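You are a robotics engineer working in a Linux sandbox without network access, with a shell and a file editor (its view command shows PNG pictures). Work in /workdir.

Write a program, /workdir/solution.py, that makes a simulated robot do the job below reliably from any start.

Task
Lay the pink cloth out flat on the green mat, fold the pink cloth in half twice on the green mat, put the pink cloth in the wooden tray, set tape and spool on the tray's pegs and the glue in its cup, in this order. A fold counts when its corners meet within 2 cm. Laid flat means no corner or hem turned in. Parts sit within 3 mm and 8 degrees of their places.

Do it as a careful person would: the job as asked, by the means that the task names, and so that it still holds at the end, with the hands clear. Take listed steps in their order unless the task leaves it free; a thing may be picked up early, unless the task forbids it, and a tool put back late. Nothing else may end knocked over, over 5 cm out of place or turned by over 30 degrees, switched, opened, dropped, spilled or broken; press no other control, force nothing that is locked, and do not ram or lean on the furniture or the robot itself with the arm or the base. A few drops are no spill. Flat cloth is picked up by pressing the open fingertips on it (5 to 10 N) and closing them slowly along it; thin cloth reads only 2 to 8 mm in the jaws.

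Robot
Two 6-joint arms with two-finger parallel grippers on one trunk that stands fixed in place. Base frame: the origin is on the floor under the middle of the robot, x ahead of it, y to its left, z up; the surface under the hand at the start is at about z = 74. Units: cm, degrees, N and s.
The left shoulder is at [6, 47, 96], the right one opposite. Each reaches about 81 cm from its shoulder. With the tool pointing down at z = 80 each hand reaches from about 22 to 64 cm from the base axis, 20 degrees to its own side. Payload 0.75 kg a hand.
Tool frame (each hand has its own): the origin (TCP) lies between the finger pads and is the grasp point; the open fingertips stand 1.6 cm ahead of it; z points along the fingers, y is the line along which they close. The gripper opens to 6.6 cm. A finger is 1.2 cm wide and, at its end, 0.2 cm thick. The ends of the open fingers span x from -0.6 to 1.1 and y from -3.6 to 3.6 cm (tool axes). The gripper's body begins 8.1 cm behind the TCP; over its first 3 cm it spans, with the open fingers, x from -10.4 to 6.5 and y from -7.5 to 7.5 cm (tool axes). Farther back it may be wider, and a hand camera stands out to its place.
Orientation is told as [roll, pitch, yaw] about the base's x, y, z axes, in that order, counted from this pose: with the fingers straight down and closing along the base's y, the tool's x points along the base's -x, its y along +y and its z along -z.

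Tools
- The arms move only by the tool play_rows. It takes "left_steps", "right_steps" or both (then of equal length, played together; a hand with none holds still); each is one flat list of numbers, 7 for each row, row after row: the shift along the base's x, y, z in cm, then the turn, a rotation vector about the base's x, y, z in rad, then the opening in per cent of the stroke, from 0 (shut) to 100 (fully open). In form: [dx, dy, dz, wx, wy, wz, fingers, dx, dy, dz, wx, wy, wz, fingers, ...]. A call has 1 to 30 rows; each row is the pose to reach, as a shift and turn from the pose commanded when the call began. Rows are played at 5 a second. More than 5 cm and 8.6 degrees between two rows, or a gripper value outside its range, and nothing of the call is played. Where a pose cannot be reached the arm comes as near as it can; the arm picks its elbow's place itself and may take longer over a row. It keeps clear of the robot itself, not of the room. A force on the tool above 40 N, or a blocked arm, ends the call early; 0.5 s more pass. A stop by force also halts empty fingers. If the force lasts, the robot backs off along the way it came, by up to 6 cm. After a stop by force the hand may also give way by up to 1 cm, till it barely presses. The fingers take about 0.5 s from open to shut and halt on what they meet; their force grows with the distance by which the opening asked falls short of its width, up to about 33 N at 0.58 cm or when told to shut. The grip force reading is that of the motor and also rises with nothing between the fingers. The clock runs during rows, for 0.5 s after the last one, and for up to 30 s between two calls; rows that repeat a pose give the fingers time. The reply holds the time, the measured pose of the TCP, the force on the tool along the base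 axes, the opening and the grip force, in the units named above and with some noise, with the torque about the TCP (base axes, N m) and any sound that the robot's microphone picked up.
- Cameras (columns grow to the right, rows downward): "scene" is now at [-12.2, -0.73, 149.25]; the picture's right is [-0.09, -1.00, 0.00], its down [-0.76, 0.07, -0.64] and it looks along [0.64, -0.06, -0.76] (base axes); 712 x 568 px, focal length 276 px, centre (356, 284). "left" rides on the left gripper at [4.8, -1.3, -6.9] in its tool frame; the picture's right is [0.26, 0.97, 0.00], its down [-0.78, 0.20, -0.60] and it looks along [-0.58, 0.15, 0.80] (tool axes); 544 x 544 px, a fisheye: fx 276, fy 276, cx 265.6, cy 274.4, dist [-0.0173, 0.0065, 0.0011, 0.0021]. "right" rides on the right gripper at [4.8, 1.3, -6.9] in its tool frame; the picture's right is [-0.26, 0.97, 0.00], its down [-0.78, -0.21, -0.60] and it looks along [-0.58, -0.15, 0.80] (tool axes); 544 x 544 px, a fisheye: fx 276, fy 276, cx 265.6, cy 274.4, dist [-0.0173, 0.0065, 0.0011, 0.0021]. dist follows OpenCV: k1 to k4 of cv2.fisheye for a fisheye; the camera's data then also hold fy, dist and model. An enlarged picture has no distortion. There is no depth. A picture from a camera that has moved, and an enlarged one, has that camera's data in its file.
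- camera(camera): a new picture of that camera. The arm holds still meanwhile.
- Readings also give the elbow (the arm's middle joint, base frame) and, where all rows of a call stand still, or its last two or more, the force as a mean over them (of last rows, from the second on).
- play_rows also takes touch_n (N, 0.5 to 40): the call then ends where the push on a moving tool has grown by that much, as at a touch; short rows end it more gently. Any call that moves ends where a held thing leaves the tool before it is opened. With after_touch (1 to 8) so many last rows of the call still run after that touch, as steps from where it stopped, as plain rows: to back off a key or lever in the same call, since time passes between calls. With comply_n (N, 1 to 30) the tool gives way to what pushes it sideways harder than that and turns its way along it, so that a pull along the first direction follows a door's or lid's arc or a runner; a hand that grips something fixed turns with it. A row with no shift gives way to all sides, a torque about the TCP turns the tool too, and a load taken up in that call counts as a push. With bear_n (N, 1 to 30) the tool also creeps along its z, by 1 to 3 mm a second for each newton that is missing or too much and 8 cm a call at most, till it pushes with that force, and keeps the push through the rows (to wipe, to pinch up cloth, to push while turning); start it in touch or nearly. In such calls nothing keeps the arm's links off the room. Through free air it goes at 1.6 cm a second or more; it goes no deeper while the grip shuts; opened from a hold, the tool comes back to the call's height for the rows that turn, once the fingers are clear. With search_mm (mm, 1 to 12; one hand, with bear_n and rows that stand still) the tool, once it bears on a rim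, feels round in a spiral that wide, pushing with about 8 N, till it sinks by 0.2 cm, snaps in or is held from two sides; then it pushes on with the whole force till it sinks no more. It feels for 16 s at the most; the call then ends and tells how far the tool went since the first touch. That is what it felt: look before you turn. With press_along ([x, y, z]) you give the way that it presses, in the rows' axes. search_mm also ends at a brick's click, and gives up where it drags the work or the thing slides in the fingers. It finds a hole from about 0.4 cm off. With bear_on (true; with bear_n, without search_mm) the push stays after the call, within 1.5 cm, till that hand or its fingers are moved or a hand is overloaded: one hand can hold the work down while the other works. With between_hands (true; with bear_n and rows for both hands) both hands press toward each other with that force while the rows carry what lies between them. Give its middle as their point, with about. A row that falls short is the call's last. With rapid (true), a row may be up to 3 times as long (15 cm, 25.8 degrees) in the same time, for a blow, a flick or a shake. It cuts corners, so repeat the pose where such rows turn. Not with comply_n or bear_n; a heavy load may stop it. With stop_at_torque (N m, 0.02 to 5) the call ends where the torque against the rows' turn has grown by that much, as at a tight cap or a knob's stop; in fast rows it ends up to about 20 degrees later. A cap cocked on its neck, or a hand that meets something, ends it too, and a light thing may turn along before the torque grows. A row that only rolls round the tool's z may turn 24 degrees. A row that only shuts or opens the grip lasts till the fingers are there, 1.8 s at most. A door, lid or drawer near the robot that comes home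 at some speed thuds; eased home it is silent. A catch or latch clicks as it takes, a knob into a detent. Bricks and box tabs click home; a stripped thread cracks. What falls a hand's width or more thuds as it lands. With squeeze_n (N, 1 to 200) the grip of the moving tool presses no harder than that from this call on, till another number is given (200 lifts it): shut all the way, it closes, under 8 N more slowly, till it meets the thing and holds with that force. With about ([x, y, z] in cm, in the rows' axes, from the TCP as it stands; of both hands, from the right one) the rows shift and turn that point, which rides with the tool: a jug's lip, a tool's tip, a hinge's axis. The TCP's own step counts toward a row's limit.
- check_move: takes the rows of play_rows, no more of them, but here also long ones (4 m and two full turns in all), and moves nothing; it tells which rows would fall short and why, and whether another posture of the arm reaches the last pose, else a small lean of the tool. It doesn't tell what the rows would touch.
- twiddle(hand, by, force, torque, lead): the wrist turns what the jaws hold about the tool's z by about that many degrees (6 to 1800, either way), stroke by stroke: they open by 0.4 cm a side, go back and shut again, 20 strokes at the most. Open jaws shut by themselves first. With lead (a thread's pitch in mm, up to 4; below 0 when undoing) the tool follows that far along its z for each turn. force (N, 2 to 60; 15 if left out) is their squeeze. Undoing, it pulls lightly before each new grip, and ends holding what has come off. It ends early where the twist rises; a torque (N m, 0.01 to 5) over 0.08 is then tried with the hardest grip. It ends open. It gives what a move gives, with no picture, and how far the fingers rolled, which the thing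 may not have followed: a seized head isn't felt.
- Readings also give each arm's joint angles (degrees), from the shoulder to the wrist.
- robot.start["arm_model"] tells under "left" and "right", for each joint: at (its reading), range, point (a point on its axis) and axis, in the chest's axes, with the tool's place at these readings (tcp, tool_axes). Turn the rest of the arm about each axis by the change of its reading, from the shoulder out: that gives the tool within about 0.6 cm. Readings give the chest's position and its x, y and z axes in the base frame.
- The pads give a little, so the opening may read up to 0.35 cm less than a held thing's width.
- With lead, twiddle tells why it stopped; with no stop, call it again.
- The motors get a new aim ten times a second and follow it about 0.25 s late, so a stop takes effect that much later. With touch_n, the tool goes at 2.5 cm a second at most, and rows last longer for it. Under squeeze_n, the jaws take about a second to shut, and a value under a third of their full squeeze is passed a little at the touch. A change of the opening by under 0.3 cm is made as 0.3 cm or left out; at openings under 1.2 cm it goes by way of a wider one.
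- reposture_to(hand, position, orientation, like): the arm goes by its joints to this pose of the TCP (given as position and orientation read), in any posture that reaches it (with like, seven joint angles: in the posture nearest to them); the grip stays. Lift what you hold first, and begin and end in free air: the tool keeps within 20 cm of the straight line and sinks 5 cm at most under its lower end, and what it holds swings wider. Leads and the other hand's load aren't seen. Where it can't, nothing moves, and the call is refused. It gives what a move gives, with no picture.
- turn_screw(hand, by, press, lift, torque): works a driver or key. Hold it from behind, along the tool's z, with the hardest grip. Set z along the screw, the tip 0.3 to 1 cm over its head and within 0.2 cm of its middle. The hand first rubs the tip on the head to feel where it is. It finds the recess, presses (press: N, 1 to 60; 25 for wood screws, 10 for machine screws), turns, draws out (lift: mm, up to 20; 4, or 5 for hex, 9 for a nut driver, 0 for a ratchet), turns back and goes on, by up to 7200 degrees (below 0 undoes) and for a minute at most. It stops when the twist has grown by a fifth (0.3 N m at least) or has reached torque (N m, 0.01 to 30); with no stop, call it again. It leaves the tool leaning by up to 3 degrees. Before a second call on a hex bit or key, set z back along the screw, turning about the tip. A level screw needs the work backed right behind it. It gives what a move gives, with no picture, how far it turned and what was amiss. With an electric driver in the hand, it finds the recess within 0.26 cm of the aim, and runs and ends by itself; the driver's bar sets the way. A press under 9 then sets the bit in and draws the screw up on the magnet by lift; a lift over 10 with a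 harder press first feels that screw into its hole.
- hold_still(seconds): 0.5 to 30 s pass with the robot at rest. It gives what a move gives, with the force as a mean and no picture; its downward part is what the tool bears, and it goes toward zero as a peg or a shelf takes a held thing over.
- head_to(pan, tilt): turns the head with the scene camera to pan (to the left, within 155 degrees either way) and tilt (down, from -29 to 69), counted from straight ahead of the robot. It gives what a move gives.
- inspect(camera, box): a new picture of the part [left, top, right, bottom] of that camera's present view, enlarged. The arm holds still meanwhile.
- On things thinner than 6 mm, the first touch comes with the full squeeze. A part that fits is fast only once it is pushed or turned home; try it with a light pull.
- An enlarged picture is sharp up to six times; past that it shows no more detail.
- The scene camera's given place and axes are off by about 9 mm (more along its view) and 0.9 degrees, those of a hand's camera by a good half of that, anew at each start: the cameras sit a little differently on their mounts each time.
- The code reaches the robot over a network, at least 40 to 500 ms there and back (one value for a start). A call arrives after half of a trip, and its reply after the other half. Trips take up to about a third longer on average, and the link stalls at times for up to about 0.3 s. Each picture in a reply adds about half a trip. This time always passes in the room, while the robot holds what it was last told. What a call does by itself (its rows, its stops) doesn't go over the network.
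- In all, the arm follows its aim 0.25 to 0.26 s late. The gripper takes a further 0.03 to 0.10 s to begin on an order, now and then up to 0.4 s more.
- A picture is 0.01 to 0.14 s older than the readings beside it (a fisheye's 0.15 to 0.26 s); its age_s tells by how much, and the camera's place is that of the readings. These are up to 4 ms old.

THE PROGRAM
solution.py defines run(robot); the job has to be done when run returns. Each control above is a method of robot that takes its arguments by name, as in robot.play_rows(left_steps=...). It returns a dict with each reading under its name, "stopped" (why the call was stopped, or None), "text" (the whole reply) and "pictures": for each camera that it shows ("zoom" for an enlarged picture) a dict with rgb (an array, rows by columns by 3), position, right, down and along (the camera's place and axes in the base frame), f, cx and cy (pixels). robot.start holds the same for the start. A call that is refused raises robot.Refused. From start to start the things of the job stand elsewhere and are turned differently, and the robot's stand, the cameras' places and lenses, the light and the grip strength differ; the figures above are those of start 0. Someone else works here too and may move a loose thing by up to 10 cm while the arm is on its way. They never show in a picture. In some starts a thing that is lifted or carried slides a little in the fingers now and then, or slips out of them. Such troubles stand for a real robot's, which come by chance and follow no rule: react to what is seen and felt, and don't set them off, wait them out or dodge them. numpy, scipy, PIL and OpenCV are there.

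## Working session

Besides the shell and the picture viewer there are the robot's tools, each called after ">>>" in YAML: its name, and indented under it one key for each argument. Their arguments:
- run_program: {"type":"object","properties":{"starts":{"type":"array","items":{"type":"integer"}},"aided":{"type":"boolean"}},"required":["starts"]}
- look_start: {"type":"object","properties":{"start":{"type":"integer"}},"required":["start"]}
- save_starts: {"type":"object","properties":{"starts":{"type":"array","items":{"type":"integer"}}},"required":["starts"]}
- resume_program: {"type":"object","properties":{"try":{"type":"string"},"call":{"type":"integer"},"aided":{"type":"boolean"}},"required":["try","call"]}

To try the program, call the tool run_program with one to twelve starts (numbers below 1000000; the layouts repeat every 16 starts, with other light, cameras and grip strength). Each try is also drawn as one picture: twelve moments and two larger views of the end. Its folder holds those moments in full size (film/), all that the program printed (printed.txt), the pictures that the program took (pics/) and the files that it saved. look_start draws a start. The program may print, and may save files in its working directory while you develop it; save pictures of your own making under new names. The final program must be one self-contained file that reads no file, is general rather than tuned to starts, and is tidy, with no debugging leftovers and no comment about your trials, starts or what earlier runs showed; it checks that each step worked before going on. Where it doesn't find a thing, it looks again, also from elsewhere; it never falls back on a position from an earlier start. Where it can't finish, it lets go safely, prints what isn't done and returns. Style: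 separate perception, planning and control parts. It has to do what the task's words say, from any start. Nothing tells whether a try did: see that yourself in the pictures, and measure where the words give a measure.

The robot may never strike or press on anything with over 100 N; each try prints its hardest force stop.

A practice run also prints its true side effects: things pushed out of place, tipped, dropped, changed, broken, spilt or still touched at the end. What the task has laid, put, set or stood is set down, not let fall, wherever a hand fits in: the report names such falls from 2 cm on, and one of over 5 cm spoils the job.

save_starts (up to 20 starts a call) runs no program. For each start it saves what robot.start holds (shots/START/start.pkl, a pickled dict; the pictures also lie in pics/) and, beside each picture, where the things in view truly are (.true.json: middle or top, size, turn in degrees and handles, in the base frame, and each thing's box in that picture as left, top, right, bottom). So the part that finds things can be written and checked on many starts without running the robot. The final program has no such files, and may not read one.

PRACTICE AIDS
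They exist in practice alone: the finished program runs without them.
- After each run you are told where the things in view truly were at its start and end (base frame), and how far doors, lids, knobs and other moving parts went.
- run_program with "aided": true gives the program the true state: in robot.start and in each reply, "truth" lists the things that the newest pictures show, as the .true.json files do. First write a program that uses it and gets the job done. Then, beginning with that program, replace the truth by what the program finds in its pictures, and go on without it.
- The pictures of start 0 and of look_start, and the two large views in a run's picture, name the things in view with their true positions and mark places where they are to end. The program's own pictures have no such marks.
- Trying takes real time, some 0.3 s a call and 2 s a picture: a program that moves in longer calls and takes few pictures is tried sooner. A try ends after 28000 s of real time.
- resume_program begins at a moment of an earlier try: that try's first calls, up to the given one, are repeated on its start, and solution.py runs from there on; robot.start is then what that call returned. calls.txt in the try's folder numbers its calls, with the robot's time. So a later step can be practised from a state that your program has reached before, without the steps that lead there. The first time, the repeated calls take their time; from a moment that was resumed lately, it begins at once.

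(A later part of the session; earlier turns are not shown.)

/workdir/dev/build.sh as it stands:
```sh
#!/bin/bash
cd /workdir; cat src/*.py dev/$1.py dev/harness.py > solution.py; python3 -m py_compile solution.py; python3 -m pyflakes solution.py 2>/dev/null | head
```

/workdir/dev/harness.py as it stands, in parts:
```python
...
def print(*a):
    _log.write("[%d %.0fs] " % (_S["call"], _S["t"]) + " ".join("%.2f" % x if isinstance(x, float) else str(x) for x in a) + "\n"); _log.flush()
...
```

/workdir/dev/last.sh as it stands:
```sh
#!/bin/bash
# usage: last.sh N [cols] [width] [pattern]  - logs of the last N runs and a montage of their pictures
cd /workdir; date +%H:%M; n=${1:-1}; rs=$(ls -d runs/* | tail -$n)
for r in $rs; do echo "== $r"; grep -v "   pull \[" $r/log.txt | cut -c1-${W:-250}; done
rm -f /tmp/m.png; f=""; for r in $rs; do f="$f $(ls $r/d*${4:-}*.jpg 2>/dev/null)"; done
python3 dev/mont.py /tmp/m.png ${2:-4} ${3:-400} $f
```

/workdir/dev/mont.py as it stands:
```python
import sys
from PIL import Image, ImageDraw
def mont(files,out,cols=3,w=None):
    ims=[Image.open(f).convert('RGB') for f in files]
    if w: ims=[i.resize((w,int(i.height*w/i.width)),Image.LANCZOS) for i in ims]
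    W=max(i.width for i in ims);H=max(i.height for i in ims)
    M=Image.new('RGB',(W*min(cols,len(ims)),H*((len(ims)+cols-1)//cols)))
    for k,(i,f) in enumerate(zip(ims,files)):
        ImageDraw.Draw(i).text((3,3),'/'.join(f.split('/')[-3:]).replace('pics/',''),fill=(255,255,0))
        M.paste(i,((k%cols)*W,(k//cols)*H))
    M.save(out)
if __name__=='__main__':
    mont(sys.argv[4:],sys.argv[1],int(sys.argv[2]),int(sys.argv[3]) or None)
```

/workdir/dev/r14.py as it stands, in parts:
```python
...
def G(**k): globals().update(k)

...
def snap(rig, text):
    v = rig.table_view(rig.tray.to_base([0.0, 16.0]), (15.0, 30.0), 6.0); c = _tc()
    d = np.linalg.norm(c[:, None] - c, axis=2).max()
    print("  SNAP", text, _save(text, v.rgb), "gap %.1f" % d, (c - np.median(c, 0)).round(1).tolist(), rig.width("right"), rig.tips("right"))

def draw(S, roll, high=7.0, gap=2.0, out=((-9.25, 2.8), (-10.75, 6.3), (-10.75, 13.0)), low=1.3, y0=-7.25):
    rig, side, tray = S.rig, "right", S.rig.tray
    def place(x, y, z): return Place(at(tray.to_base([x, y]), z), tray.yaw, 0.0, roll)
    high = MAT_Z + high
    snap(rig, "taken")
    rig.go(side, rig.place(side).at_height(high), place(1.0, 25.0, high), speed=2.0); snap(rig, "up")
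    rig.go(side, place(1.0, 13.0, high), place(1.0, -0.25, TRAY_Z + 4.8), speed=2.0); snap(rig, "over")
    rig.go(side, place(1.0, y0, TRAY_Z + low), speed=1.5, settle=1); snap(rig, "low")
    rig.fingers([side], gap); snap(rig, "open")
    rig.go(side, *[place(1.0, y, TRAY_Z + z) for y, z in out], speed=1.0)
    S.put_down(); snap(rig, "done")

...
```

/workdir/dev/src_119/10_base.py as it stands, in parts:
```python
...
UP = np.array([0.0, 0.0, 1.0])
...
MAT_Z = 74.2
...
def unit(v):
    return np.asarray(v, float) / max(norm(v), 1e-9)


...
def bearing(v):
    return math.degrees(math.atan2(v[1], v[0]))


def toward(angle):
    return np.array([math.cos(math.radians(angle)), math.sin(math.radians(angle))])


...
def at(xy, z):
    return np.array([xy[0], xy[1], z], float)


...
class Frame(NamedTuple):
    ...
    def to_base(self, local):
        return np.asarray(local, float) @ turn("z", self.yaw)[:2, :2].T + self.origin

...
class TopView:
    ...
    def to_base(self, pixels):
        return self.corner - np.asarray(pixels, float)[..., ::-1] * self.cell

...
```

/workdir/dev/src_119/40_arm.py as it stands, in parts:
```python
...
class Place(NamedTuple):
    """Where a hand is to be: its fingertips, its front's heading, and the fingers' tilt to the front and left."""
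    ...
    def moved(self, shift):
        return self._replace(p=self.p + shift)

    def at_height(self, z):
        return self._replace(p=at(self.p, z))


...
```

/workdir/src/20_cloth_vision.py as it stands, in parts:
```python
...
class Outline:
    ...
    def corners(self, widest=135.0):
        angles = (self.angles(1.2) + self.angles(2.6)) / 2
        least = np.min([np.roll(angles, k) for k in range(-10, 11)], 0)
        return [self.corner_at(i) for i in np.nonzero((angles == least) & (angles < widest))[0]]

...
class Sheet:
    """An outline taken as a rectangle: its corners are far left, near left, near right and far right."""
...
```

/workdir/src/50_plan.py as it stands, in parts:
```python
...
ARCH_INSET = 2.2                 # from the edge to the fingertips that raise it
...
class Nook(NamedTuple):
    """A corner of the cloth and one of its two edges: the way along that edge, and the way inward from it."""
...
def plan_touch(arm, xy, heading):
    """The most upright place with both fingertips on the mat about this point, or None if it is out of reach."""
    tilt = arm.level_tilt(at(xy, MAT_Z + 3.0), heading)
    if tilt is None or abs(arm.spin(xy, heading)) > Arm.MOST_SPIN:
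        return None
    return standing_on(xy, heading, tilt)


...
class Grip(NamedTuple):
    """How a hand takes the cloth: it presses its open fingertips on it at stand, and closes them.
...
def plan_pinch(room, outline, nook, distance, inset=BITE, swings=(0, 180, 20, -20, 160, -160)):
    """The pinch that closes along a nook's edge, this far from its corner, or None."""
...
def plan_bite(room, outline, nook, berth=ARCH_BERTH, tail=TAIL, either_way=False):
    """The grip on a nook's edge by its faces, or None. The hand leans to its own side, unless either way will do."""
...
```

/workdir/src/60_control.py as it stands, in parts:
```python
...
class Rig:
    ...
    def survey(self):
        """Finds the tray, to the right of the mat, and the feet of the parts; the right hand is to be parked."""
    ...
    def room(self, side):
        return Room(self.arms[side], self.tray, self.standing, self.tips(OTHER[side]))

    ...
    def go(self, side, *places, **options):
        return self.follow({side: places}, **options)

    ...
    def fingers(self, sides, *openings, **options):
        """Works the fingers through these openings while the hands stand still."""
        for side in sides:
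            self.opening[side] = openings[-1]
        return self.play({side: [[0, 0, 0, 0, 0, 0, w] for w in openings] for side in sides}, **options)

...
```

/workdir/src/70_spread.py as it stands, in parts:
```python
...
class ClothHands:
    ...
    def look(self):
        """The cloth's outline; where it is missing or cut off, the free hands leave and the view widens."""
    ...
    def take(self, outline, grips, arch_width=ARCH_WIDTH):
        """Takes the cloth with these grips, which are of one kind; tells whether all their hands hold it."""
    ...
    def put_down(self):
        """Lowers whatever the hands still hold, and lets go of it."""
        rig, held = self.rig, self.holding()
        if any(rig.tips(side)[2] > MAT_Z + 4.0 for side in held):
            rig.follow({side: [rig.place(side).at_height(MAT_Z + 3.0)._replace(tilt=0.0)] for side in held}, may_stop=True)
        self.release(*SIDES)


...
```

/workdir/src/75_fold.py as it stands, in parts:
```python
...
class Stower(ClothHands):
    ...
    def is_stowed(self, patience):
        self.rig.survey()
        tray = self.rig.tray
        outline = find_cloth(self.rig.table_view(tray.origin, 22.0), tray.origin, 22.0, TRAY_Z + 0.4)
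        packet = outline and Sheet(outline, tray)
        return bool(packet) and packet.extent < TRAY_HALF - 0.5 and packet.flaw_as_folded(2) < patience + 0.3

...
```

```bash
cd /workdir; dev/last.sh 3 6 330 '[nprwe]'; python3 dev/mont.py /tmp/m.png 4 480 $(for r in $(ls -d runs/* | tail -3); do ls $r/d*{taken,up,low,done}.jpg; done)
```

```text
06:05
== runs/133_start13
[1 397s] 119 exp_scoop(S) 06:00:11
[2 397s]   look d001_scene.jpg cover 0.24 [[42.3, 0.9, 74.3], [41.5, -0.5, 74.6], [41.6, 0.6, 74.5], [41.4, 0.1, 74.4]] 0.26
[3 397s]   SNAP start d002_start.jpg gap 1.6 [[0.8, 0.6, -0.2], [-0.0, -0.8, 0.1], [0.1, 0.2, 0.0], [-0.1, -0.2, -0.0]] 0.00 [ 32.75 -43.58 102.38]
[7 403s]      mouth [('r', array([ 49.98, -19.38,  75.73]), array([-0.4, -0.1,  2.1]))] [array([0.24, 0.97])] ['d003_mouth_r.jpg']
[8 405s]      slid None [('r', array([ 0.43, -0.07,  0.53]), 38, array([-5.2, -2.5,  3.2]))]
[8 405s]      vary {}
[9 407s]      atcorner [('r', array([ 47.27, -15.24,   0.45]), array([ 0.15, -0.04,  0.05]))] 
[10 408s]   scooped 0.16
[11 408s]   SNAP taken d004_taken.jpg gap 1.4 [[0.7, 0.4, -0.2], [-0.0, -0.8, 0.1], [0.1, 0.2, 0.0], [-0.1, -0.2, -0.0]] 0.16 [ 47.72 -13.64  75.58]
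[13 410s]   SNAP up d005_up.jpg gap 2.6 [[0.1, 0.5, -0.1], [0.1, -2.1, 0.1], [-0.1, 0.3, 0.1], [-0.1, -0.3, -0.1]] 0.14 [ 52.38 -17.    81.  ]
[15 414s]   SNAP over d006_over.jpg gap 4.6 [[0.5, 0.4, -0.1], [-0.9, -3.2, 2.2], [0.0, 0.2, 0.0], [0.0, -0.2, 0.0]] 0.14 [ 52.64 -41.61  79.59]
[16 416s]      TIGHT -0.9 [array([ 52.77, -48.85,  75.8 ])]
[17 416s]   SNAP low d007_low.jpg gap 3.8 [[0.3, 0.1, 0.1], [-0.8, -3.3, -1.1], [0.1, 0.0, 0.5], [-0.1, -0.1, -0.1]] 0.14 [ 52.77 -48.3   75.96]
[19 418s]   SNAP open d008_open.jpg gap 3.7 [[0.3, 0.1, 0.0], [-0.8, -3.3, -1.0], [0.1, 0.0, 0.5], [-0.1, -0.1, -0.0]] 2.04 [ 52.75 -48.26  75.99]
[20 422s]      TIGHT 0.1 [array([ 52.8 , -52.35,  80.8 ]), array([ 52.8 , -52.35,  87.5 ])]
[24 429s]   SNAP done d009_done.jpg gap 3.7 [[0.3, 0.1, 0.0], [-0.8, -3.3, -1.0], [0.1, 0.0, 0.5], [-0.1, -0.1, -0.0]] 2.04 [ 32.82 -43.24 102.64]
[24 429s] 06:01:13
[24 429s] real time 208
== runs/134_start13
[1 397s] 119 exp_arch(S) 06:01:40
[2 397s]   look d001_scene.jpg cover 0.24 [[42.3, 0.9, 74.3], [41.5, -0.5, 74.6], [41.6, 0.6, 74.5], [41.4, 0.1, 74.4]] 0.26
[3 397s]   SNAP start d002_start.jpg gap 1.6 [[0.8, 0.6, -0.2], [-0.0, -0.8, 0.1], [0.1, 0.2, 0.0], [-0.1, -0.2, -0.0]] 0.00 [ 32.75 -43.58 102.38]
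[3 397s] ('right', 'B+45/-13', array([ 46.96, -15.93]), 76, 0, 0.6)
[10 416s]      mouth [('r', array([ 48.99, -18.73,  76.65]), array([ 1.4, -0.7,  2.3]))] [array([0.24, 0.97])] ['d003_mouth_r.jpg']
[11 418s]      slid None [('r', array([ 0.14, -0.13,  0.4 ]), 38, array([3.8, 0.8, 2.5]))]
[11 418s]      vary {}
[14 422s]      atcorner [('r', array([ 46.88, -15.9 ,   0.37]), array([-0.11, -0.12, -0.06]))] 
[15 428s]   take [('right', 'B+45/-13', array([ 46.96, -15.93]), 76, 0, 0.6)] -> True [0.0, 0.27]
[16 428s]   SNAP taken d004_taken.jpg gap 2.1 [[0.6, 0.4, -0.2], [-0.3, -1.5, 0.1], [0.2, 0.3, 0.1], [-0.2, -0.3, -0.1]] 0.27 [ 46.95 -15.31  75.23]
[18 430s]   SNAP up d005_up.jpg gap 3.1 [[0.1, 0.4, -0.1], [0.1, -2.7, 0.1], [-0.1, 0.3, 0.2], [-0.2, -0.3, -0.1]] 0.20 [ 52.87 -16.47  81.07]
[20 433s]   SNAP over d006_over.jpg gap 4.4 [[0.2, 0.2, -0.1], [-0.4, -3.0, 2.6], [0.3, 0.5, 0.0], [-0.2, -0.2, 0.0]] 0.20 [ 52.57 -41.74  79.7 ]
[21 436s]      TIGHT -0.9 [array([ 52.77, -48.85,  75.8 ])]
[22 436s]   SNAP low d007_low.jpg gap 4.3 [[-0.0, 0.2, -0.1], [0.1, -3.7, 0.2], [0.5, 0.7, 0.1], [-0.1, -0.2, -0.1]] 0.20 [ 52.82 -48.47  75.85]
[24 438s]   SNAP open d008_open.jpg gap 4.2 [[0.0, 0.2, -0.1], [0.0, -3.6, 0.2], [0.4, 0.7, 0.1], [-0.1, -0.2, -0.1]] 1.99 [ 52.83 -48.45  75.87]
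[25 441s]      TIGHT 0.1 [array([ 52.8 , -52.35,  80.8 ]), array([ 52.8 , -52.35,  87.5 ])]
[29 448s]   SNAP done d009_done.jpg gap 4.2 [[0.0, 0.2, -0.1], [0.0, -3.6, 0.2], [0.4, 0.7, 0.1], [-0.1, -0.2, -0.1]] 1.99 [ 32.7  -43.17 102.41]
[29 448s] 06:03:32
[29 448s] real time 112
== runs/135_start13
[1 397s] 119 exp_cross(S, gap=5.0, y0=-5.5, out=((-5.5,4.0),(-5.5,13.0))) 06:03:59
[2 397s]   look d001_scene.jpg cover 0.24 [[42.3, 0.9, 74.3], [41.5, -0.5, 74.6], [41.6, 0.6, 74.5], [41.4, 0.1, 74.4]] 0.26
[3 397s]   SNAP start d002_start.jpg gap 1.6 [[0.8, 0.6, -0.2], [-0.0, -0.8, 0.1], [0.1, 0.2, 0.0], [-0.1, -0.2, -0.0]] 0.00 [ 32.75 -43.58 102.38]
[3 397s] Place(p=array([ 46.83, -16.47,  74.2 ]), heading=-13.707598035076586, tilt=0.0, roll=0.0)
[8 411s]   take [('right', 'P', array([ 46.83, -16.47]), -14, 0, 0.0)] -> True [0.0, 1.0]
[9 411s]   SNAP taken d003_taken.jpg gap 2.6 [[0.8, 0.6, -0.1], [-0.4, -1.7, 0.1], [0.1, 0.2, 0.1], [-0.1, -0.2, -0.1]] 1.00 [ 47.2  -16.77  76.41]
[11 413s]   SNAP up d004_up.jpg gap 2.7 [[0.1, 1.0, -0.1], [0.2, -1.7, 0.1], [-0.1, 0.2, 0.1], [-0.2, -0.2, -0.1]] 0.99 [ 52.56 -16.44  81.39]
[13 417s]   SNAP over d005_over.jpg gap 3.3 [[0.4, 0.2, 1.8], [0.0, -1.2, -1.2], [0.0, -0.1, 0.1], [0.0, 0.1, -0.1]] 0.99 [ 52.49 -41.82  79.23]
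[14 419s]      TIGHT -0.8 [array([ 52.76, -47.1 ,  75.8 ])]
[15 419s]   SNAP low d006_low.jpg gap 4.1 [[0.4, 2.1, -0.2], [0.0, -2.1, 0.2], [0.0, 0.0, 0.0], [-0.1, -0.1, -0.0]] 0.99 [ 52.72 -47.04  76.02]
[17 420s]   SNAP open d007_open.jpg gap 4.0 [[0.4, 2.1, -0.2], [0.0, -2.0, 0.1], [0.0, 0.0, 0.1], [-0.1, -0.1, -0.1]] 4.99 [ 52.66 -47.04  75.91]
[21 428s]   SNAP done d008_done.jpg gap 4.0 [[0.4, 2.1, -0.2], [0.0, -2.0, 0.1], [0.0, 0.0, 0.1], [-0.1, -0.1, -0.1]] 6.19 [ 32.7  -43.18 102.62]
[21 428s] 06:05:02
[21 428s] real time 63
```

View /tmp/m.png

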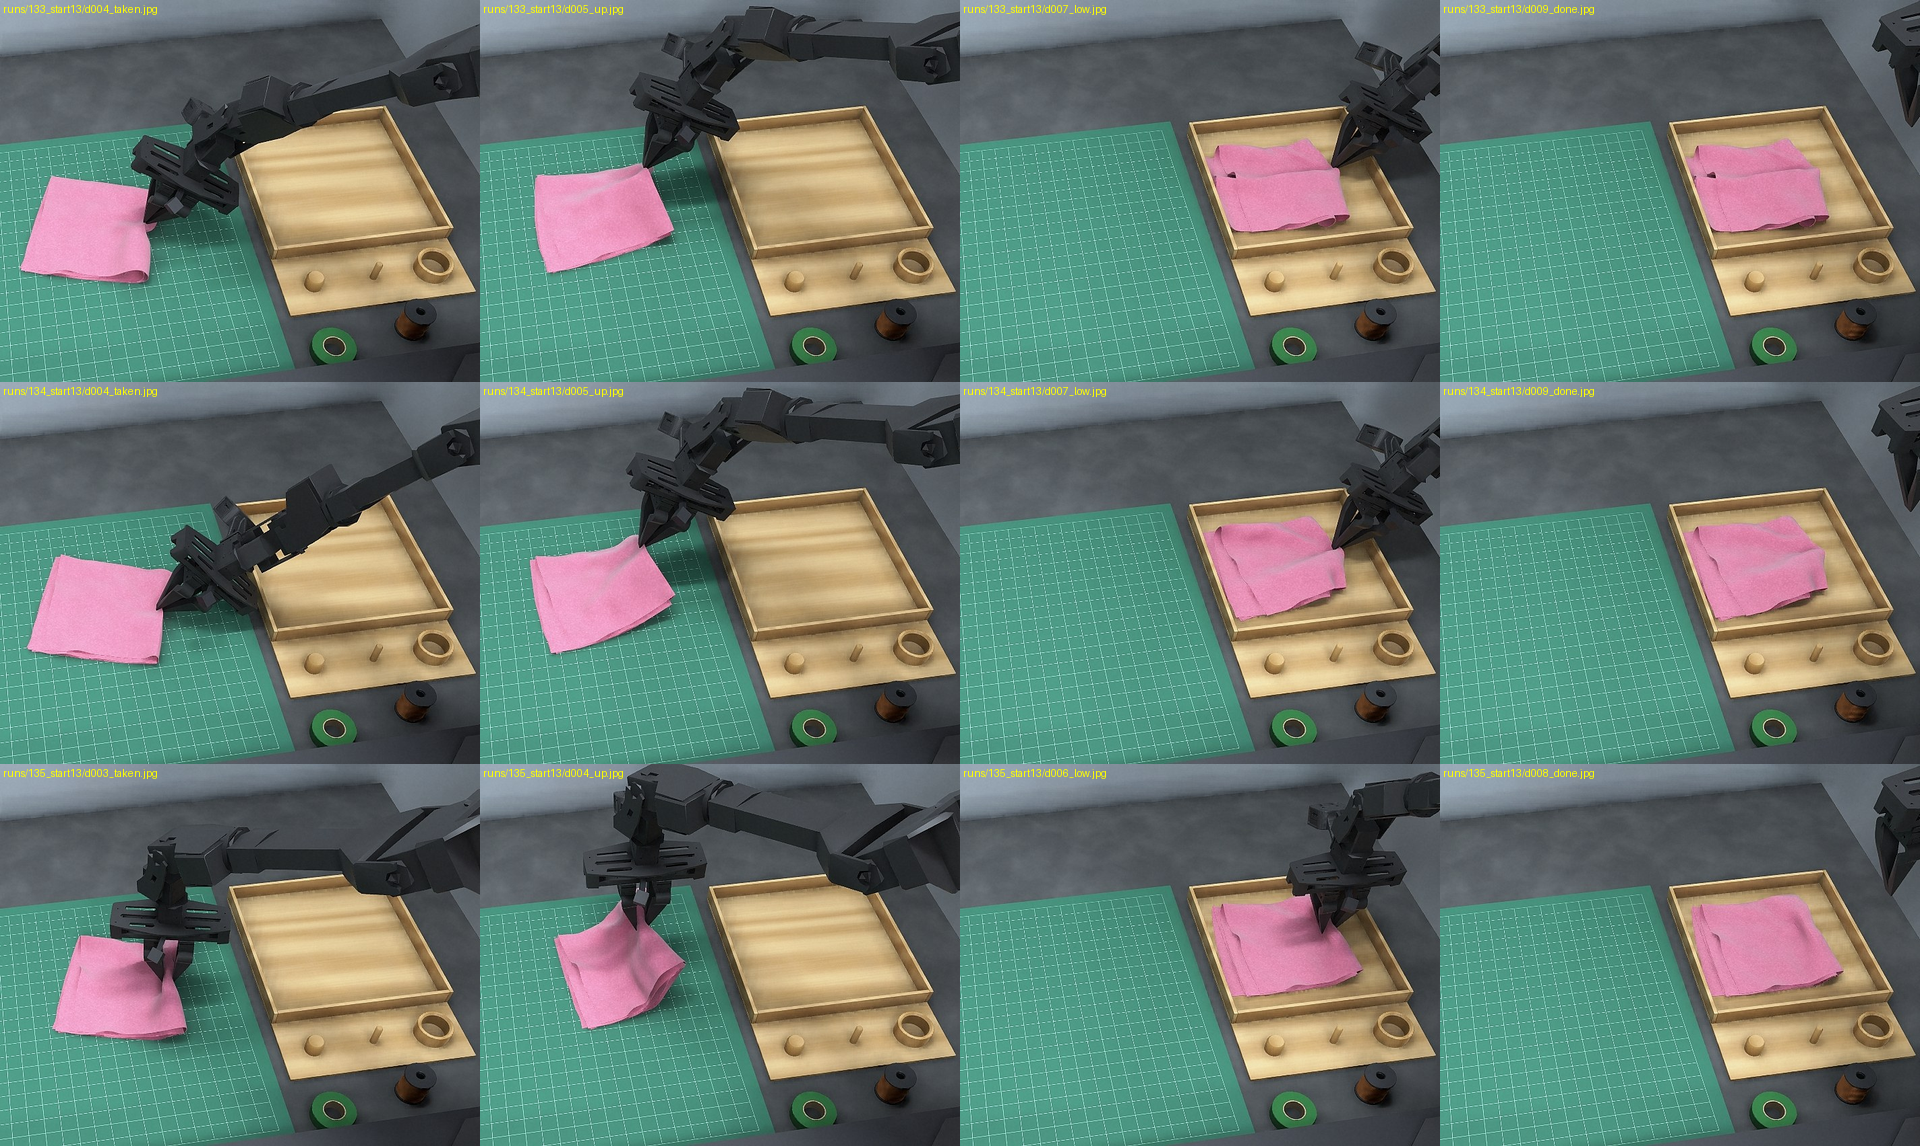

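```bash
cd /workdir; cat >> dev/r14.py <<'E'

def exp_open(S, berth=5.5, width=2.4, pinch=False, inset=None, roll=30.0, **k):
    rig = S.rig; p = Sheet(S.look(), rig.mat); snap(rig, "start")
    nook = Nook(p.corners[1], unit(p.corners[2] - p.corners[1]), p.inwards[1])
    if inset: G(ARCH_INSET=inset)
    grip = plan_pinch(rig.room("right"), p.outline, nook, berth) if pinch else plan_bite(rig.room("right"), p.outline, nook, berth, berth, True); print(_g(grip))
    S.take(p.outline, [grip], width); snap(rig, "took")
    mid, start = p.corners.mean(0), rig.place("right"); b = bearing(start.p[:2] - mid) % 360.0
    turning = 90.0 - bearing(p.inwards[1])
    rig.go("right", start.at_height(MAT_Z + 4.0), *[Place(at(mid + (7.0 + 3 * u) * toward(b + u * (265.0 - b)), MAT_Z + 5.0), start.heading + u * turning, 0.0, start.roll) for u in (0.25, 0.5, 0.75, 1.0)], speed=1.5)
    draw(S, 0.0 if pinch else math.copysign(roll, start.roll), heading=round((start.heading + turning) / 90.0) * 90.0, **k)
E
python3 - <<'E'
p='/workdir/dev/r14.py'; s=open(p).read()
s=s.replace("low=1.3, y0=-7.25):","low=1.3, y0=-7.25, heading=0.0):").replace("z), tray.yaw, 0.0, roll)","z), tray.yaw + heading, 0.0, roll)")
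open(p,'w').write(s)
E
dev/build.sh r14; printf '119 exp_open(S, 5.5)\n119 exp_open(S, 8.0, 1.8, inset=2.8)\n119 exp_open(S, 6.5, pinch=True, gap=5.0, y0=-6.5, out=((-6.5,4.0),(-6.5,13.0)))\n' > dev/queue
```

```text
(no output)
```

>>> resume_program:
  try: "131_start13"
  call: 188
  aided: true

```text
start 13: the program ran to its end; ended at 482 s after 37 calls; force stops 0; side effects: none; picture: runs/136_start13/film.png
truly, at the start (base frame, cm): pink cloth middle [45.5, 39.6, 76.3], its own corners [[35.1, 45.5, 74.1], [41.1, 36.2, 74.1], [40.8, 34.7, 74.1], [56.1, 44.1, 74.1]], 24% lying open; green mat top [44.0, -5.0, 74.2], turned -90.0 degrees; wooden tray top [51.0, -42.0, 74.5], turned -90.0 degrees; narrow green tape roll middle [23.8, -33.1, 74.8], turned -180.0 degrees; copper wire spool middle [25.6, -44.1, 76.0], turned -165.0 degrees; small white glue bottle middle [26.5, -59.4, 78.7], turned 53.0 degrees; wooden tray middle [46.5, -42.0, 75.7], turned -90.0 degrees
truly, at the end (base frame, cm): pink cloth middle [53.1, -40.0, 76.5], its own corners [[51.6, -22.5, 74.7], [48.5, -50.7, 76.0], [50.9, -52.5, 74.6], [54.9, -49.0, 74.6]], 19% lying open; green mat top [44.0, -5.0, 74.2], turned -90.0 degrees; wooden tray top [50.3, -41.4, 74.5], turned -90.0 degrees; narrow green tape roll middle [23.8, -33.1, 74.8], turned -180.0 degrees; copper wire spool middle [25.6, -44.1, 76.0], turned -165.0 degrees; small white glue bottle middle [26.5, -59.4, 78.7], turned 53.0 degrees; wooden tray middle [45.8, -41.4, 75.7], turned -90.0 degrees
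```

>>> resume_program:
  try: "131_start13"
  call: 188
  aided: true

```text
start 13: the program ran to its end; ended at 481 s after 37 calls; force stops 0; side effects: none; picture: runs/137_start13/film.png
truly, at the start (base frame, cm): pink cloth middle [45.5, 39.6, 76.3], its own corners [[35.1, 45.5, 74.1], [41.1, 36.2, 74.1], [40.8, 34.7, 74.1], [56.1, 44.1, 74.1]], 24% lying open; green mat top [44.0, -5.0, 74.2], turned -90.0 degrees; wooden tray top [51.0, -42.0, 74.5], turned -90.0 degrees; narrow green tape roll middle [23.8, -33.1, 74.8], turned -180.0 degrees; copper wire spool middle [25.6, -44.1, 76.0], turned -165.0 degrees; small white glue bottle middle [26.5, -59.4, 78.7], turned 53.0 degrees; wooden tray middle [46.5, -42.0, 75.7], turned -90.0 degrees
truly, at the end (base frame, cm): pink cloth middle [52.4, -38.0, 75.9], its own corners [[39.1, -27.3, 76.6], [50.7, -53.0, 74.6], [55.1, -53.0, 74.6], [40.2, -30.9, 76.0]], 34% lying open; green mat top [44.0, -5.0, 74.2], turned -90.0 degrees; wooden tray top [50.6, -41.0, 74.5], turned -90.0 degrees; narrow green tape roll middle [23.8, -33.1, 74.8], turned -180.0 degrees; copper wire spool middle [25.6, -44.1, 76.0], turned -165.0 degrees; small white glue bottle middle [26.5, -59.4, 78.7], turned 53.0 degrees; wooden tray middle [46.1, -41.0, 75.7], turned -90.0 degrees
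```

>>> resume_program:
  try: "131_start13"
  call: 188
  aided: true

```text
start 13: the program ran to its end; ended at 437 s after 23 calls; force stops 0; side effects: none; picture: runs/138_start13/film.png
truly, at the start (base frame, cm): pink cloth middle [45.5, 39.6, 76.3], its own corners [[35.1, 45.5, 74.1], [41.1, 36.2, 74.1], [40.8, 34.7, 74.1], [56.1, 44.1, 74.1]], 24% lying open; green mat top [44.0, -5.0, 74.2], turned -90.0 degrees; wooden tray top [51.0, -42.0, 74.5], turned -90.0 degrees; narrow green tape roll middle [23.8, -33.1, 74.8], turned -180.0 degrees; copper wire spool middle [25.6, -44.1, 76.0], turned -165.0 degrees; small white glue bottle middle [26.5, -59.4, 78.7], turned 53.0 degrees; wooden tray middle [46.5, -42.0, 75.7], turned -90.0 degrees
truly, at the end (base frame, cm): pink cloth middle [51.0, -33.1, 75.9], its own corners [[38.8, -26.9, 74.6], [48.7, -48.6, 74.6], [44.5, -23.4, 76.9], [44.1, -23.9, 76.9]], 32% lying open; green mat top [44.0, -5.0, 74.2], turned -90.0 degrees; wooden tray top [50.9, -42.2, 74.5], turned -90.0 degrees; narrow green tape roll middle [23.8, -33.1, 74.8], turned -180.0 degrees; copper wire spool middle [25.6, -44.1, 76.0], turned -165.0 degrees; small white glue bottle middle [26.5, -59.4, 78.7], turned 53.0 degrees; wooden tray middle [46.4, -42.2, 75.7], turned -90.0 degrees
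```

```bash
cd /workdir; dev/last.sh 3 6 330 '[nprwe]' | grep -v "TIGHT\|vary"; python3 dev/mont.py /tmp/m.png 5 390 $(for r in $(ls -d runs/* | tail -3); do ls $r/d*{mouth_r,took,taken,up,done}.jpg 2>/dev/null; done)
```

```text
06:17
== runs/136_start13
[1 397s] 119 exp_open(S, 5.5) 06:07:37
[2 397s]   look d001_scene.jpg cover 0.24 [[42.3, 0.9, 74.3], [41.5, -0.5, 74.6], [41.6, 0.6, 74.5], [41.4, 0.1, 74.4]] 0.26
[3 397s]   SNAP start d002_start.jpg gap 1.6 [[0.8, 0.6, -0.2], [-0.0, -0.8, 0.1], [0.1, 0.2, 0.0], [-0.1, -0.2, -0.0]] 0.00 [ 32.75 -43.58 102.38]
[3 397s] ('right', 'B-45/77', array([42.86, -5.08]), -13, 0, 0.9)
[10 416s]      mouth [('r', array([40.96, -3.47, 76.96]), array([-0.4,  1.4,  1.4]))] [array([ 0.97, -0.22])] ['d003_mouth_r.jpg']
[11 419s]      slid None [('r', array([-0.25,  0.12,  0.1 ]), -21, array([ 1.2,  2.3, -4. ]))]
[14 422s]      atcorner [('r', array([42.78, -4.99,  0.52]), array([-0.12,  0.1 ,  0.08]))] 
[15 423s]   take [('right', 'B-45/77', array([42.86, -5.08]), -13, 0, 0.9)] -> True [0.0, 0.25]
[16 423s]   SNAP took d004_took.jpg gap 3.1 [[0.7, 0.7, -1.0], [-0.4, -1.4, 1.0], [-0.3, -0.2, 0.3], [0.3, 0.2, -0.3]] 0.25 [43.49 -5.14 75.45]
[18 426s]   SNAP taken d005_taken.jpg gap 9.0 [[-0.5, 4.9, -5.5], [0.5, -1.5, 0.8], [-0.1, -0.5, 0.6], [0.1, 0.5, -0.6]] 0.23 [ 40.75 -13.58  79.33]
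[23 448s]   SNAP up d006_up.jpg gap 17.4 [[-2.2, 12.8, -7.3], [0.4, 0.2, 2.4], [-0.4, -0.2, 1.8], [1.6, -3.2, -1.8]] 0.23 [ 52.12 -16.69  81.5 ]
[27 463s]   SNAP over d007_over.jpg gap 29.7 [[0.8, 26.4, -3.6], [-3.4, 0.1, 1.3], [-0.8, -3.0, 0.6], [3.6, -0.1, -0.6]] 0.23 [ 52.56 -41.47  79.62]
[29 465s]   SNAP low d008_low.jpg gap 29.7 [[0.3, 26.8, -0.2], [-3.4, -0.4, 1.5], [-0.3, -2.9, 0.2], [3.7, 0.4, -0.4]] 0.27 [ 52.88 -48.65  76.03]
[31 467s]   SNAP open d009_open.jpg gap 29.8 [[0.4, 27.2, 0.1], [-2.7, -0.7, 1.4], [-0.4, -2.6, -0.1], [3.7, 0.7, -0.1]] 1.96 [ 52.89 -48.6   76.04]
[37 482s]   SNAP done d010_done.jpg gap 30.0 [[0.4, 27.4, 0.1], [-2.8, -0.9, 1.4], [-0.4, -2.6, -0.1], [3.6, 0.9, -0.1]] 1.96 [ 32.76 -43.32 102.77]
[37 482s] 06:11:10
[37 482s] real time 214
== runs/137_start13
[1 397s] 119 exp_open(S, 8.0, 1.8, inset=2.8) 06:11:39
[2 397s]   look d001_scene.jpg cover 0.24 [[42.3, 0.9, 74.3], [41.5, -0.5, 74.6], [41.6, 0.6, 74.5], [41.4, 0.1, 74.4]] 0.26
[3 397s]   SNAP start d002_start.jpg gap 1.6 [[0.8, 0.6, -0.2], [-0.0, -0.8, 0.1], [0.1, 0.2, 0.0], [-0.1, -0.2, -0.0]] 0.00 [ 32.75 -43.58 102.38]
[3 397s] ('right', 'B-45/77', array([42.88, -7.65]), -13, 0, 0.8)
[10 416s]      mouth [('r', array([40.41, -5.92, 76.83]), array([0. , 0.6, 2.7]))] [array([ 0.97, -0.22])] ['d003_mouth_r.jpg']
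[11 418s]      slid None [('r', array([-0.44,  0.24,  0.08]), -23, array([ 3.5,  8.7, -4.7]))]
[14 422s]      atcorner [('r', array([42.38, -7.6 ,  0.36]), array([ 0.04, -0.07, -0.07]))] 
[15 423s]   take [('right', 'B-45/77', array([42.88, -7.65]), -13, 0, 0.8)] -> True [0.0, 0.2]
[16 423s]   SNAP took d004_took.jpg gap 3.5 [[0.6, 0.4, -0.4], [-0.8, -2.6, 0.8], [0.1, 0.2, 0.4], [-0.1, -0.2, -0.4]] 0.20 [43.13 -7.77 75.27]
[18 426s]   SNAP taken d005_taken.jpg gap 15.2 [[3.9, 5.7, -1.8], [-3.1, -6.9, 3.0], [-4.8, -5.1, 1.8], [3.1, 5.1, -1.8]] 0.20 [ 41.33 -14.71  79.2 ]
[23 448s]   SNAP up d006_up.jpg gap 14.0 [[-4.2, 4.8, -1.8], [5.0, -2.3, 4.5], [4.1, -6.0, 1.5], [-4.4, 2.3, -1.5]] 0.18 [ 52.07 -16.72  81.52]
[27 462s]   SNAP over d007_over.jpg gap 30.9 [[-6.9, 14.4, -1.1], [5.9, -11.1, 3.7], [8.5, -12.4, 0.9], [-5.9, 11.1, -0.9]] 0.18 [ 52.57 -41.51  79.6 ]
[29 464s]   SNAP low d008_low.jpg gap 28.9 [[-6.0, 14.0, 0.2], [5.0, -10.9, -0.2], [8.5, -11.0, -0.7], [-5.0, 10.8, 1.5]] 0.18 [ 52.86 -48.55  75.97]
[31 466s]   SNAP open d009_open.jpg gap 29.3 [[-5.8, 14.0, 0.1], [4.9, -10.9, -0.1], [9.4, -11.0, -0.6], [-4.9, 10.9, 1.4]] 1.98 [ 52.88 -48.52  75.98]
[37 481s]   SNAP done d010_done.jpg gap 30.3 [[-6.4, 14.6, 1.3], [5.2, -11.1, -0.7], [9.6, -11.1, -0.7], [-5.2, 11.0, 0.7]] 1.98 [ 32.66 -43.28 102.51]
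[37 481s] 06:14:55
[37 481s] real time 197
== runs/138_start13
[1 397s] 119 exp_open(S, 6.5, pinch=True, gap=5.0, y0=-6.5, out=((-6.5,4.0),(-6.5,13.0))) 06:15:28
[2 397s]   look d001_scene.jpg cover 0.24 [[42.3, 0.9, 74.3], [41.5, -0.5, 74.6], [41.6, 0.6, 74.5], [41.4, 0.1, 74.4]] 0.26
[3 397s]   SNAP start d002_start.jpg gap 1.6 [[0.8, 0.6, -0.2], [-0.0, -0.8, 0.1], [0.1, 0.2, 0.0], [-0.1, -0.2, -0.0]] 0.00 [ 32.75 -43.58 102.38]
[3 397s] ('right', 'P', array([42.83, -6.1 ]), -13, 0, 0.8)
[8 415s]   take [('right', 'P', array([42.83, -6.1 ]), -13, 0, 0.8)] -> True [0.0, 0.18]
[9 415s]   SNAP took d003_took.jpg gap 6.1 [[0.6, 0.4, -0.1], [-2.0, -5.2, 0.3], [0.1, 0.2, 0.1], [-0.1, -0.2, -0.1]] 0.18 [43.29 -6.61 76.25]
[11 419s]   SNAP taken d004_taken.jpg gap 24.0 [[0.4, 0.4, -0.1], [0.1, -23.2, 4.5], [-0.2, 0.3, 0.1], [-0.4, -0.3, -0.1]] 0.18 [ 47.15 -19.16  79.76]
[13 421s]   SNAP up d005_up.jpg gap 23.3 [[0.2, 0.4, -0.2], [5.9, -21.2, 6.6], [-0.2, 0.2, 0.1], [-0.5, -0.3, -0.1]] 0.18 [ 52.58 -16.73  80.98]
[15 424s]   SNAP over d006_over.jpg gap 26.0 [[-5.5, -1.2, -1.6], [5.9, -23.5, 0.5], [-0.1, 1.8, 0.0], [0.0, 1.2, 0.0]] 0.18 [ 52.5  -41.61  79.35]
[17 426s]   SNAP low d007_low.jpg gap 26.0 [[-5.5, -1.5, -1.1], [4.9, -23.5, -1.2], [0.2, 2.0, 1.1], [-0.2, 1.5, 1.1]] 0.18 [ 53.03 -48.09  76.24]
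[19 428s]   SNAP open d008_open.jpg gap 25.7 [[-5.5, -1.5, -1.2], [4.4, -23.2, -1.2], [0.2, 2.0, 1.2], [-0.2, 1.5, 1.2]] 5.01 [ 53.04 -48.12  76.24]
[23 437s]   SNAP done d009_done.jpg gap 25.7 [[-5.5, -1.5, -1.2], [4.4, -23.2, -1.2], [0.2, 2.0, 1.2], [-0.2, 1.5, 1.2]] 6.20 [ 32.74 -43.13 102.67]
[23 437s] 06:17:03
[23 437s] real time 95
```

View /tmp/m.png

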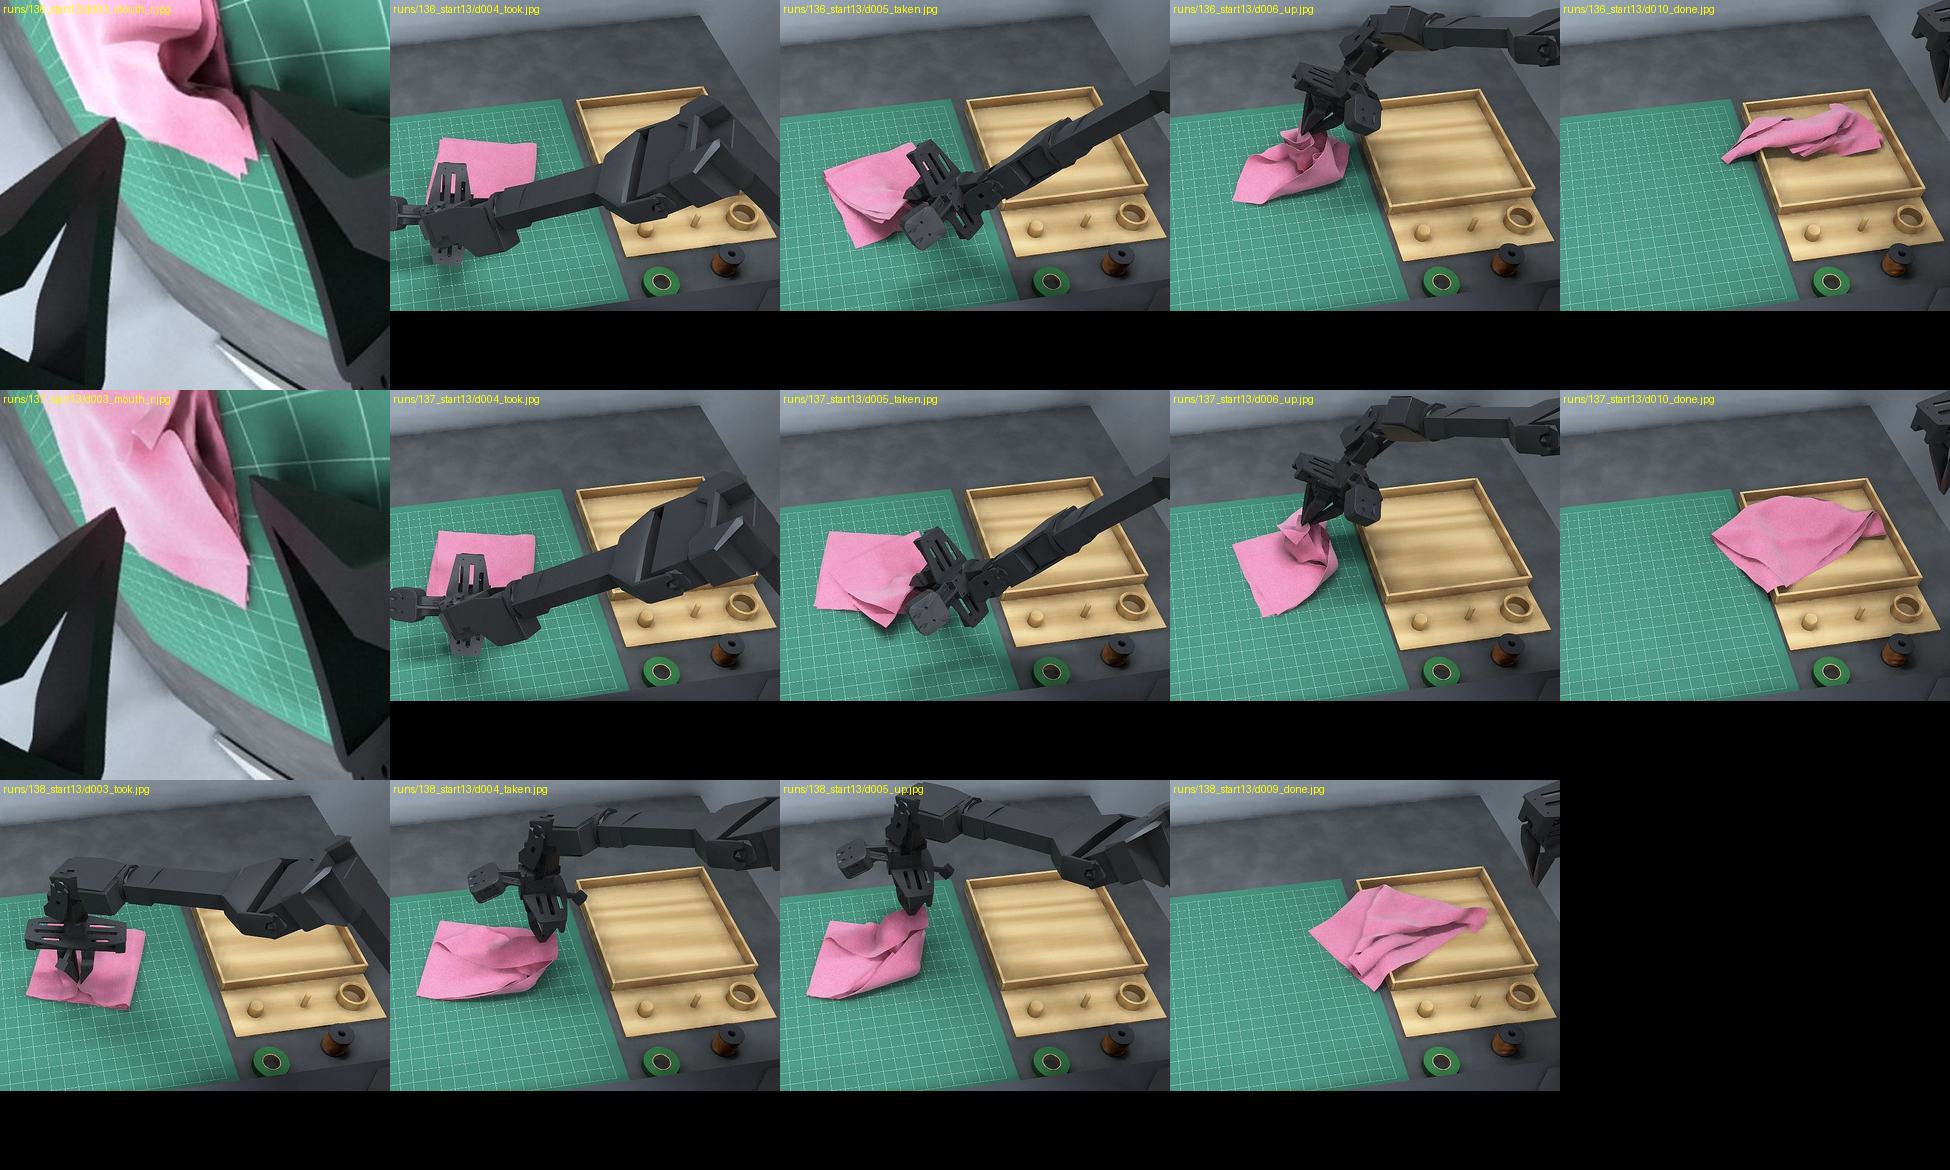

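```bash
cd /workdir; cat >> dev/r14.py <<'E'

def exp_corner(S, depth=2.8, high=5.0, far=False):
    rig, side = S.rig, "right"; rig.survey(); p = Sheet(S.look(), rig.mat); snap(rig, "start"); tray = rig.tray
    mid = p.corners.mean(0); way = bearing(mid - p.corners[2])
    S.take(p.outline, [Grip(side, plan_touch(rig.arms[side], p.corners[2] + depth * toward(way), way))]); snap(rig, "took")
    def place(x, y, z, h): return Place(at(tray.to_base([x, y]), MAT_Z + z), tray.yaw + h)
    arc = [Place(at(mid - r * toward(way + a), MAT_Z + high), way + a * 0.8) for a, r in ((15, 11.0), (35, 13.0), (55, 16.0))]
    rig.go(side, *arc, speed=1.5); snap(rig, "arc")
    if far:
        rig.go(side, place(-3, 12, high, 95), place(-4, -2, high, 92), speed=1.5); snap(rig, "over")
        rig.go(side, place(-2, -5.5, high, 100), place(4, -6.5, high - 1, 125), place(6.8, -6.8, 1.8, 135), speed=1.2, settle=1)
    else:
        rig.go(side, place(6, 14, high, 105), place(7, -2, high, 95), speed=1.5); snap(rig, "over")
        rig.go(side, place(4, -5.5, high, 81), place(-4, -6.5, high - 1, 55), place(-6.8, -6.8, 1.8, 45), speed=1.2, settle=1)
    snap(rig, "low"); rig.fingers([side], 4.5); rig.go(side, rig.place(side).moved(7.0 * UP), speed=1.5)
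    S.put_down(); snap(rig, "done"); S.is_stowed(3.0)
E
dev/build.sh r14; printf '119 exp_corner(S)\n119 exp_corner(S, 3.7, far=True)\n' > dev/queue; sed -n 176,181p runs/131_start13/calls.txt
```

```text
176 377.0 s inspect
177 377.1 s inspect
178 377.3 s inspect
179 377.6 s inspect
180 377.9 s inspect
181 382.3 s play_rows
```

>>> resume_program:
  try: "131_start13"
  call: 178
  aided: true

```text
start 13: the program ran to its end; ended at 412 s after 23 calls; force stops 0; side effects: none; picture: runs/139_start13/film.png
truly, at the start (base frame, cm): pink cloth middle [45.5, 39.6, 76.3], its own corners [[35.1, 45.5, 74.1], [41.1, 36.2, 74.1], [40.8, 34.7, 74.1], [56.1, 44.1, 74.1]], 24% lying open; green mat top [44.0, -5.0, 74.2], turned -90.0 degrees; wooden tray top [51.0, -42.0, 74.5], turned -90.0 degrees; narrow green tape roll middle [23.8, -33.1, 74.8], turned -180.0 degrees; copper wire spool middle [25.6, -44.1, 76.0], turned -165.0 degrees; small white glue bottle middle [26.5, -59.4, 78.7], turned 53.0 degrees; wooden tray middle [46.5, -42.0, 75.7], turned -90.0 degrees
truly, at the end (base frame, cm): pink cloth middle [50.7, -43.9, 75.3], its own corners [[60.2, -35.9, 74.6], [57.6, -36.3, 74.9], [59.9, -36.6, 74.8], [59.4, -35.7, 74.7]], 23% lying open; green mat top [44.0, -5.0, 74.2], turned -90.0 degrees; wooden tray top [50.9, -42.2, 74.5], turned -90.0 degrees; narrow green tape roll middle [23.8, -33.1, 74.8], turned -180.0 degrees; copper wire spool middle [25.6, -44.1, 76.0], turned -165.0 degrees; small white glue bottle middle [26.5, -59.4, 78.7], turned 53.0 degrees; wooden tray middle [46.4, -42.2, 75.7], turned -90.0 degrees
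```

>>> resume_program:
  try: "131_start13"
  call: 178
  aided: true

```text
start 13: the program ran to its end; ended at 418 s after 23 calls; force stops 0; side effects: none; picture: runs/140_start13/film.png
truly, at the start (base frame, cm): pink cloth middle [45.5, 39.6, 76.3], its own corners [[35.1, 45.5, 74.1], [41.1, 36.2, 74.1], [40.8, 34.7, 74.1], [56.1, 44.1, 74.1]], 24% lying open; green mat top [44.0, -5.0, 74.2], turned -90.0 degrees; wooden tray top [51.0, -42.0, 74.5], turned -90.0 degrees; narrow green tape roll middle [23.8, -33.1, 74.8], turned -180.0 degrees; copper wire spool middle [25.6, -44.1, 76.0], turned -165.0 degrees; small white glue bottle middle [26.5, -59.4, 78.7], turned 53.0 degrees; wooden tray middle [46.5, -42.0, 75.7], turned -90.0 degrees
truly, at the end (base frame, cm): pink cloth middle [52.1, -43.1, 75.0], its own corners [[43.1, -34.5, 74.6], [43.7, -36.6, 74.9], [43.8, -34.6, 74.8], [42.9, -35.2, 74.6]], 24% lying open; green mat top [44.0, -5.0, 74.2], turned -90.0 degrees; wooden tray top [50.9, -42.2, 74.5], turned -90.0 degrees; narrow green tape roll middle [23.8, -33.1, 74.8], turned -180.0 degrees; copper wire spool middle [25.6, -44.1, 76.0], turned -165.0 degrees; small white glue bottle middle [26.5, -59.4, 78.7], turned 53.0 degrees; wooden tray middle [46.4, -42.2, 75.7], turned -90.0 degrees
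```

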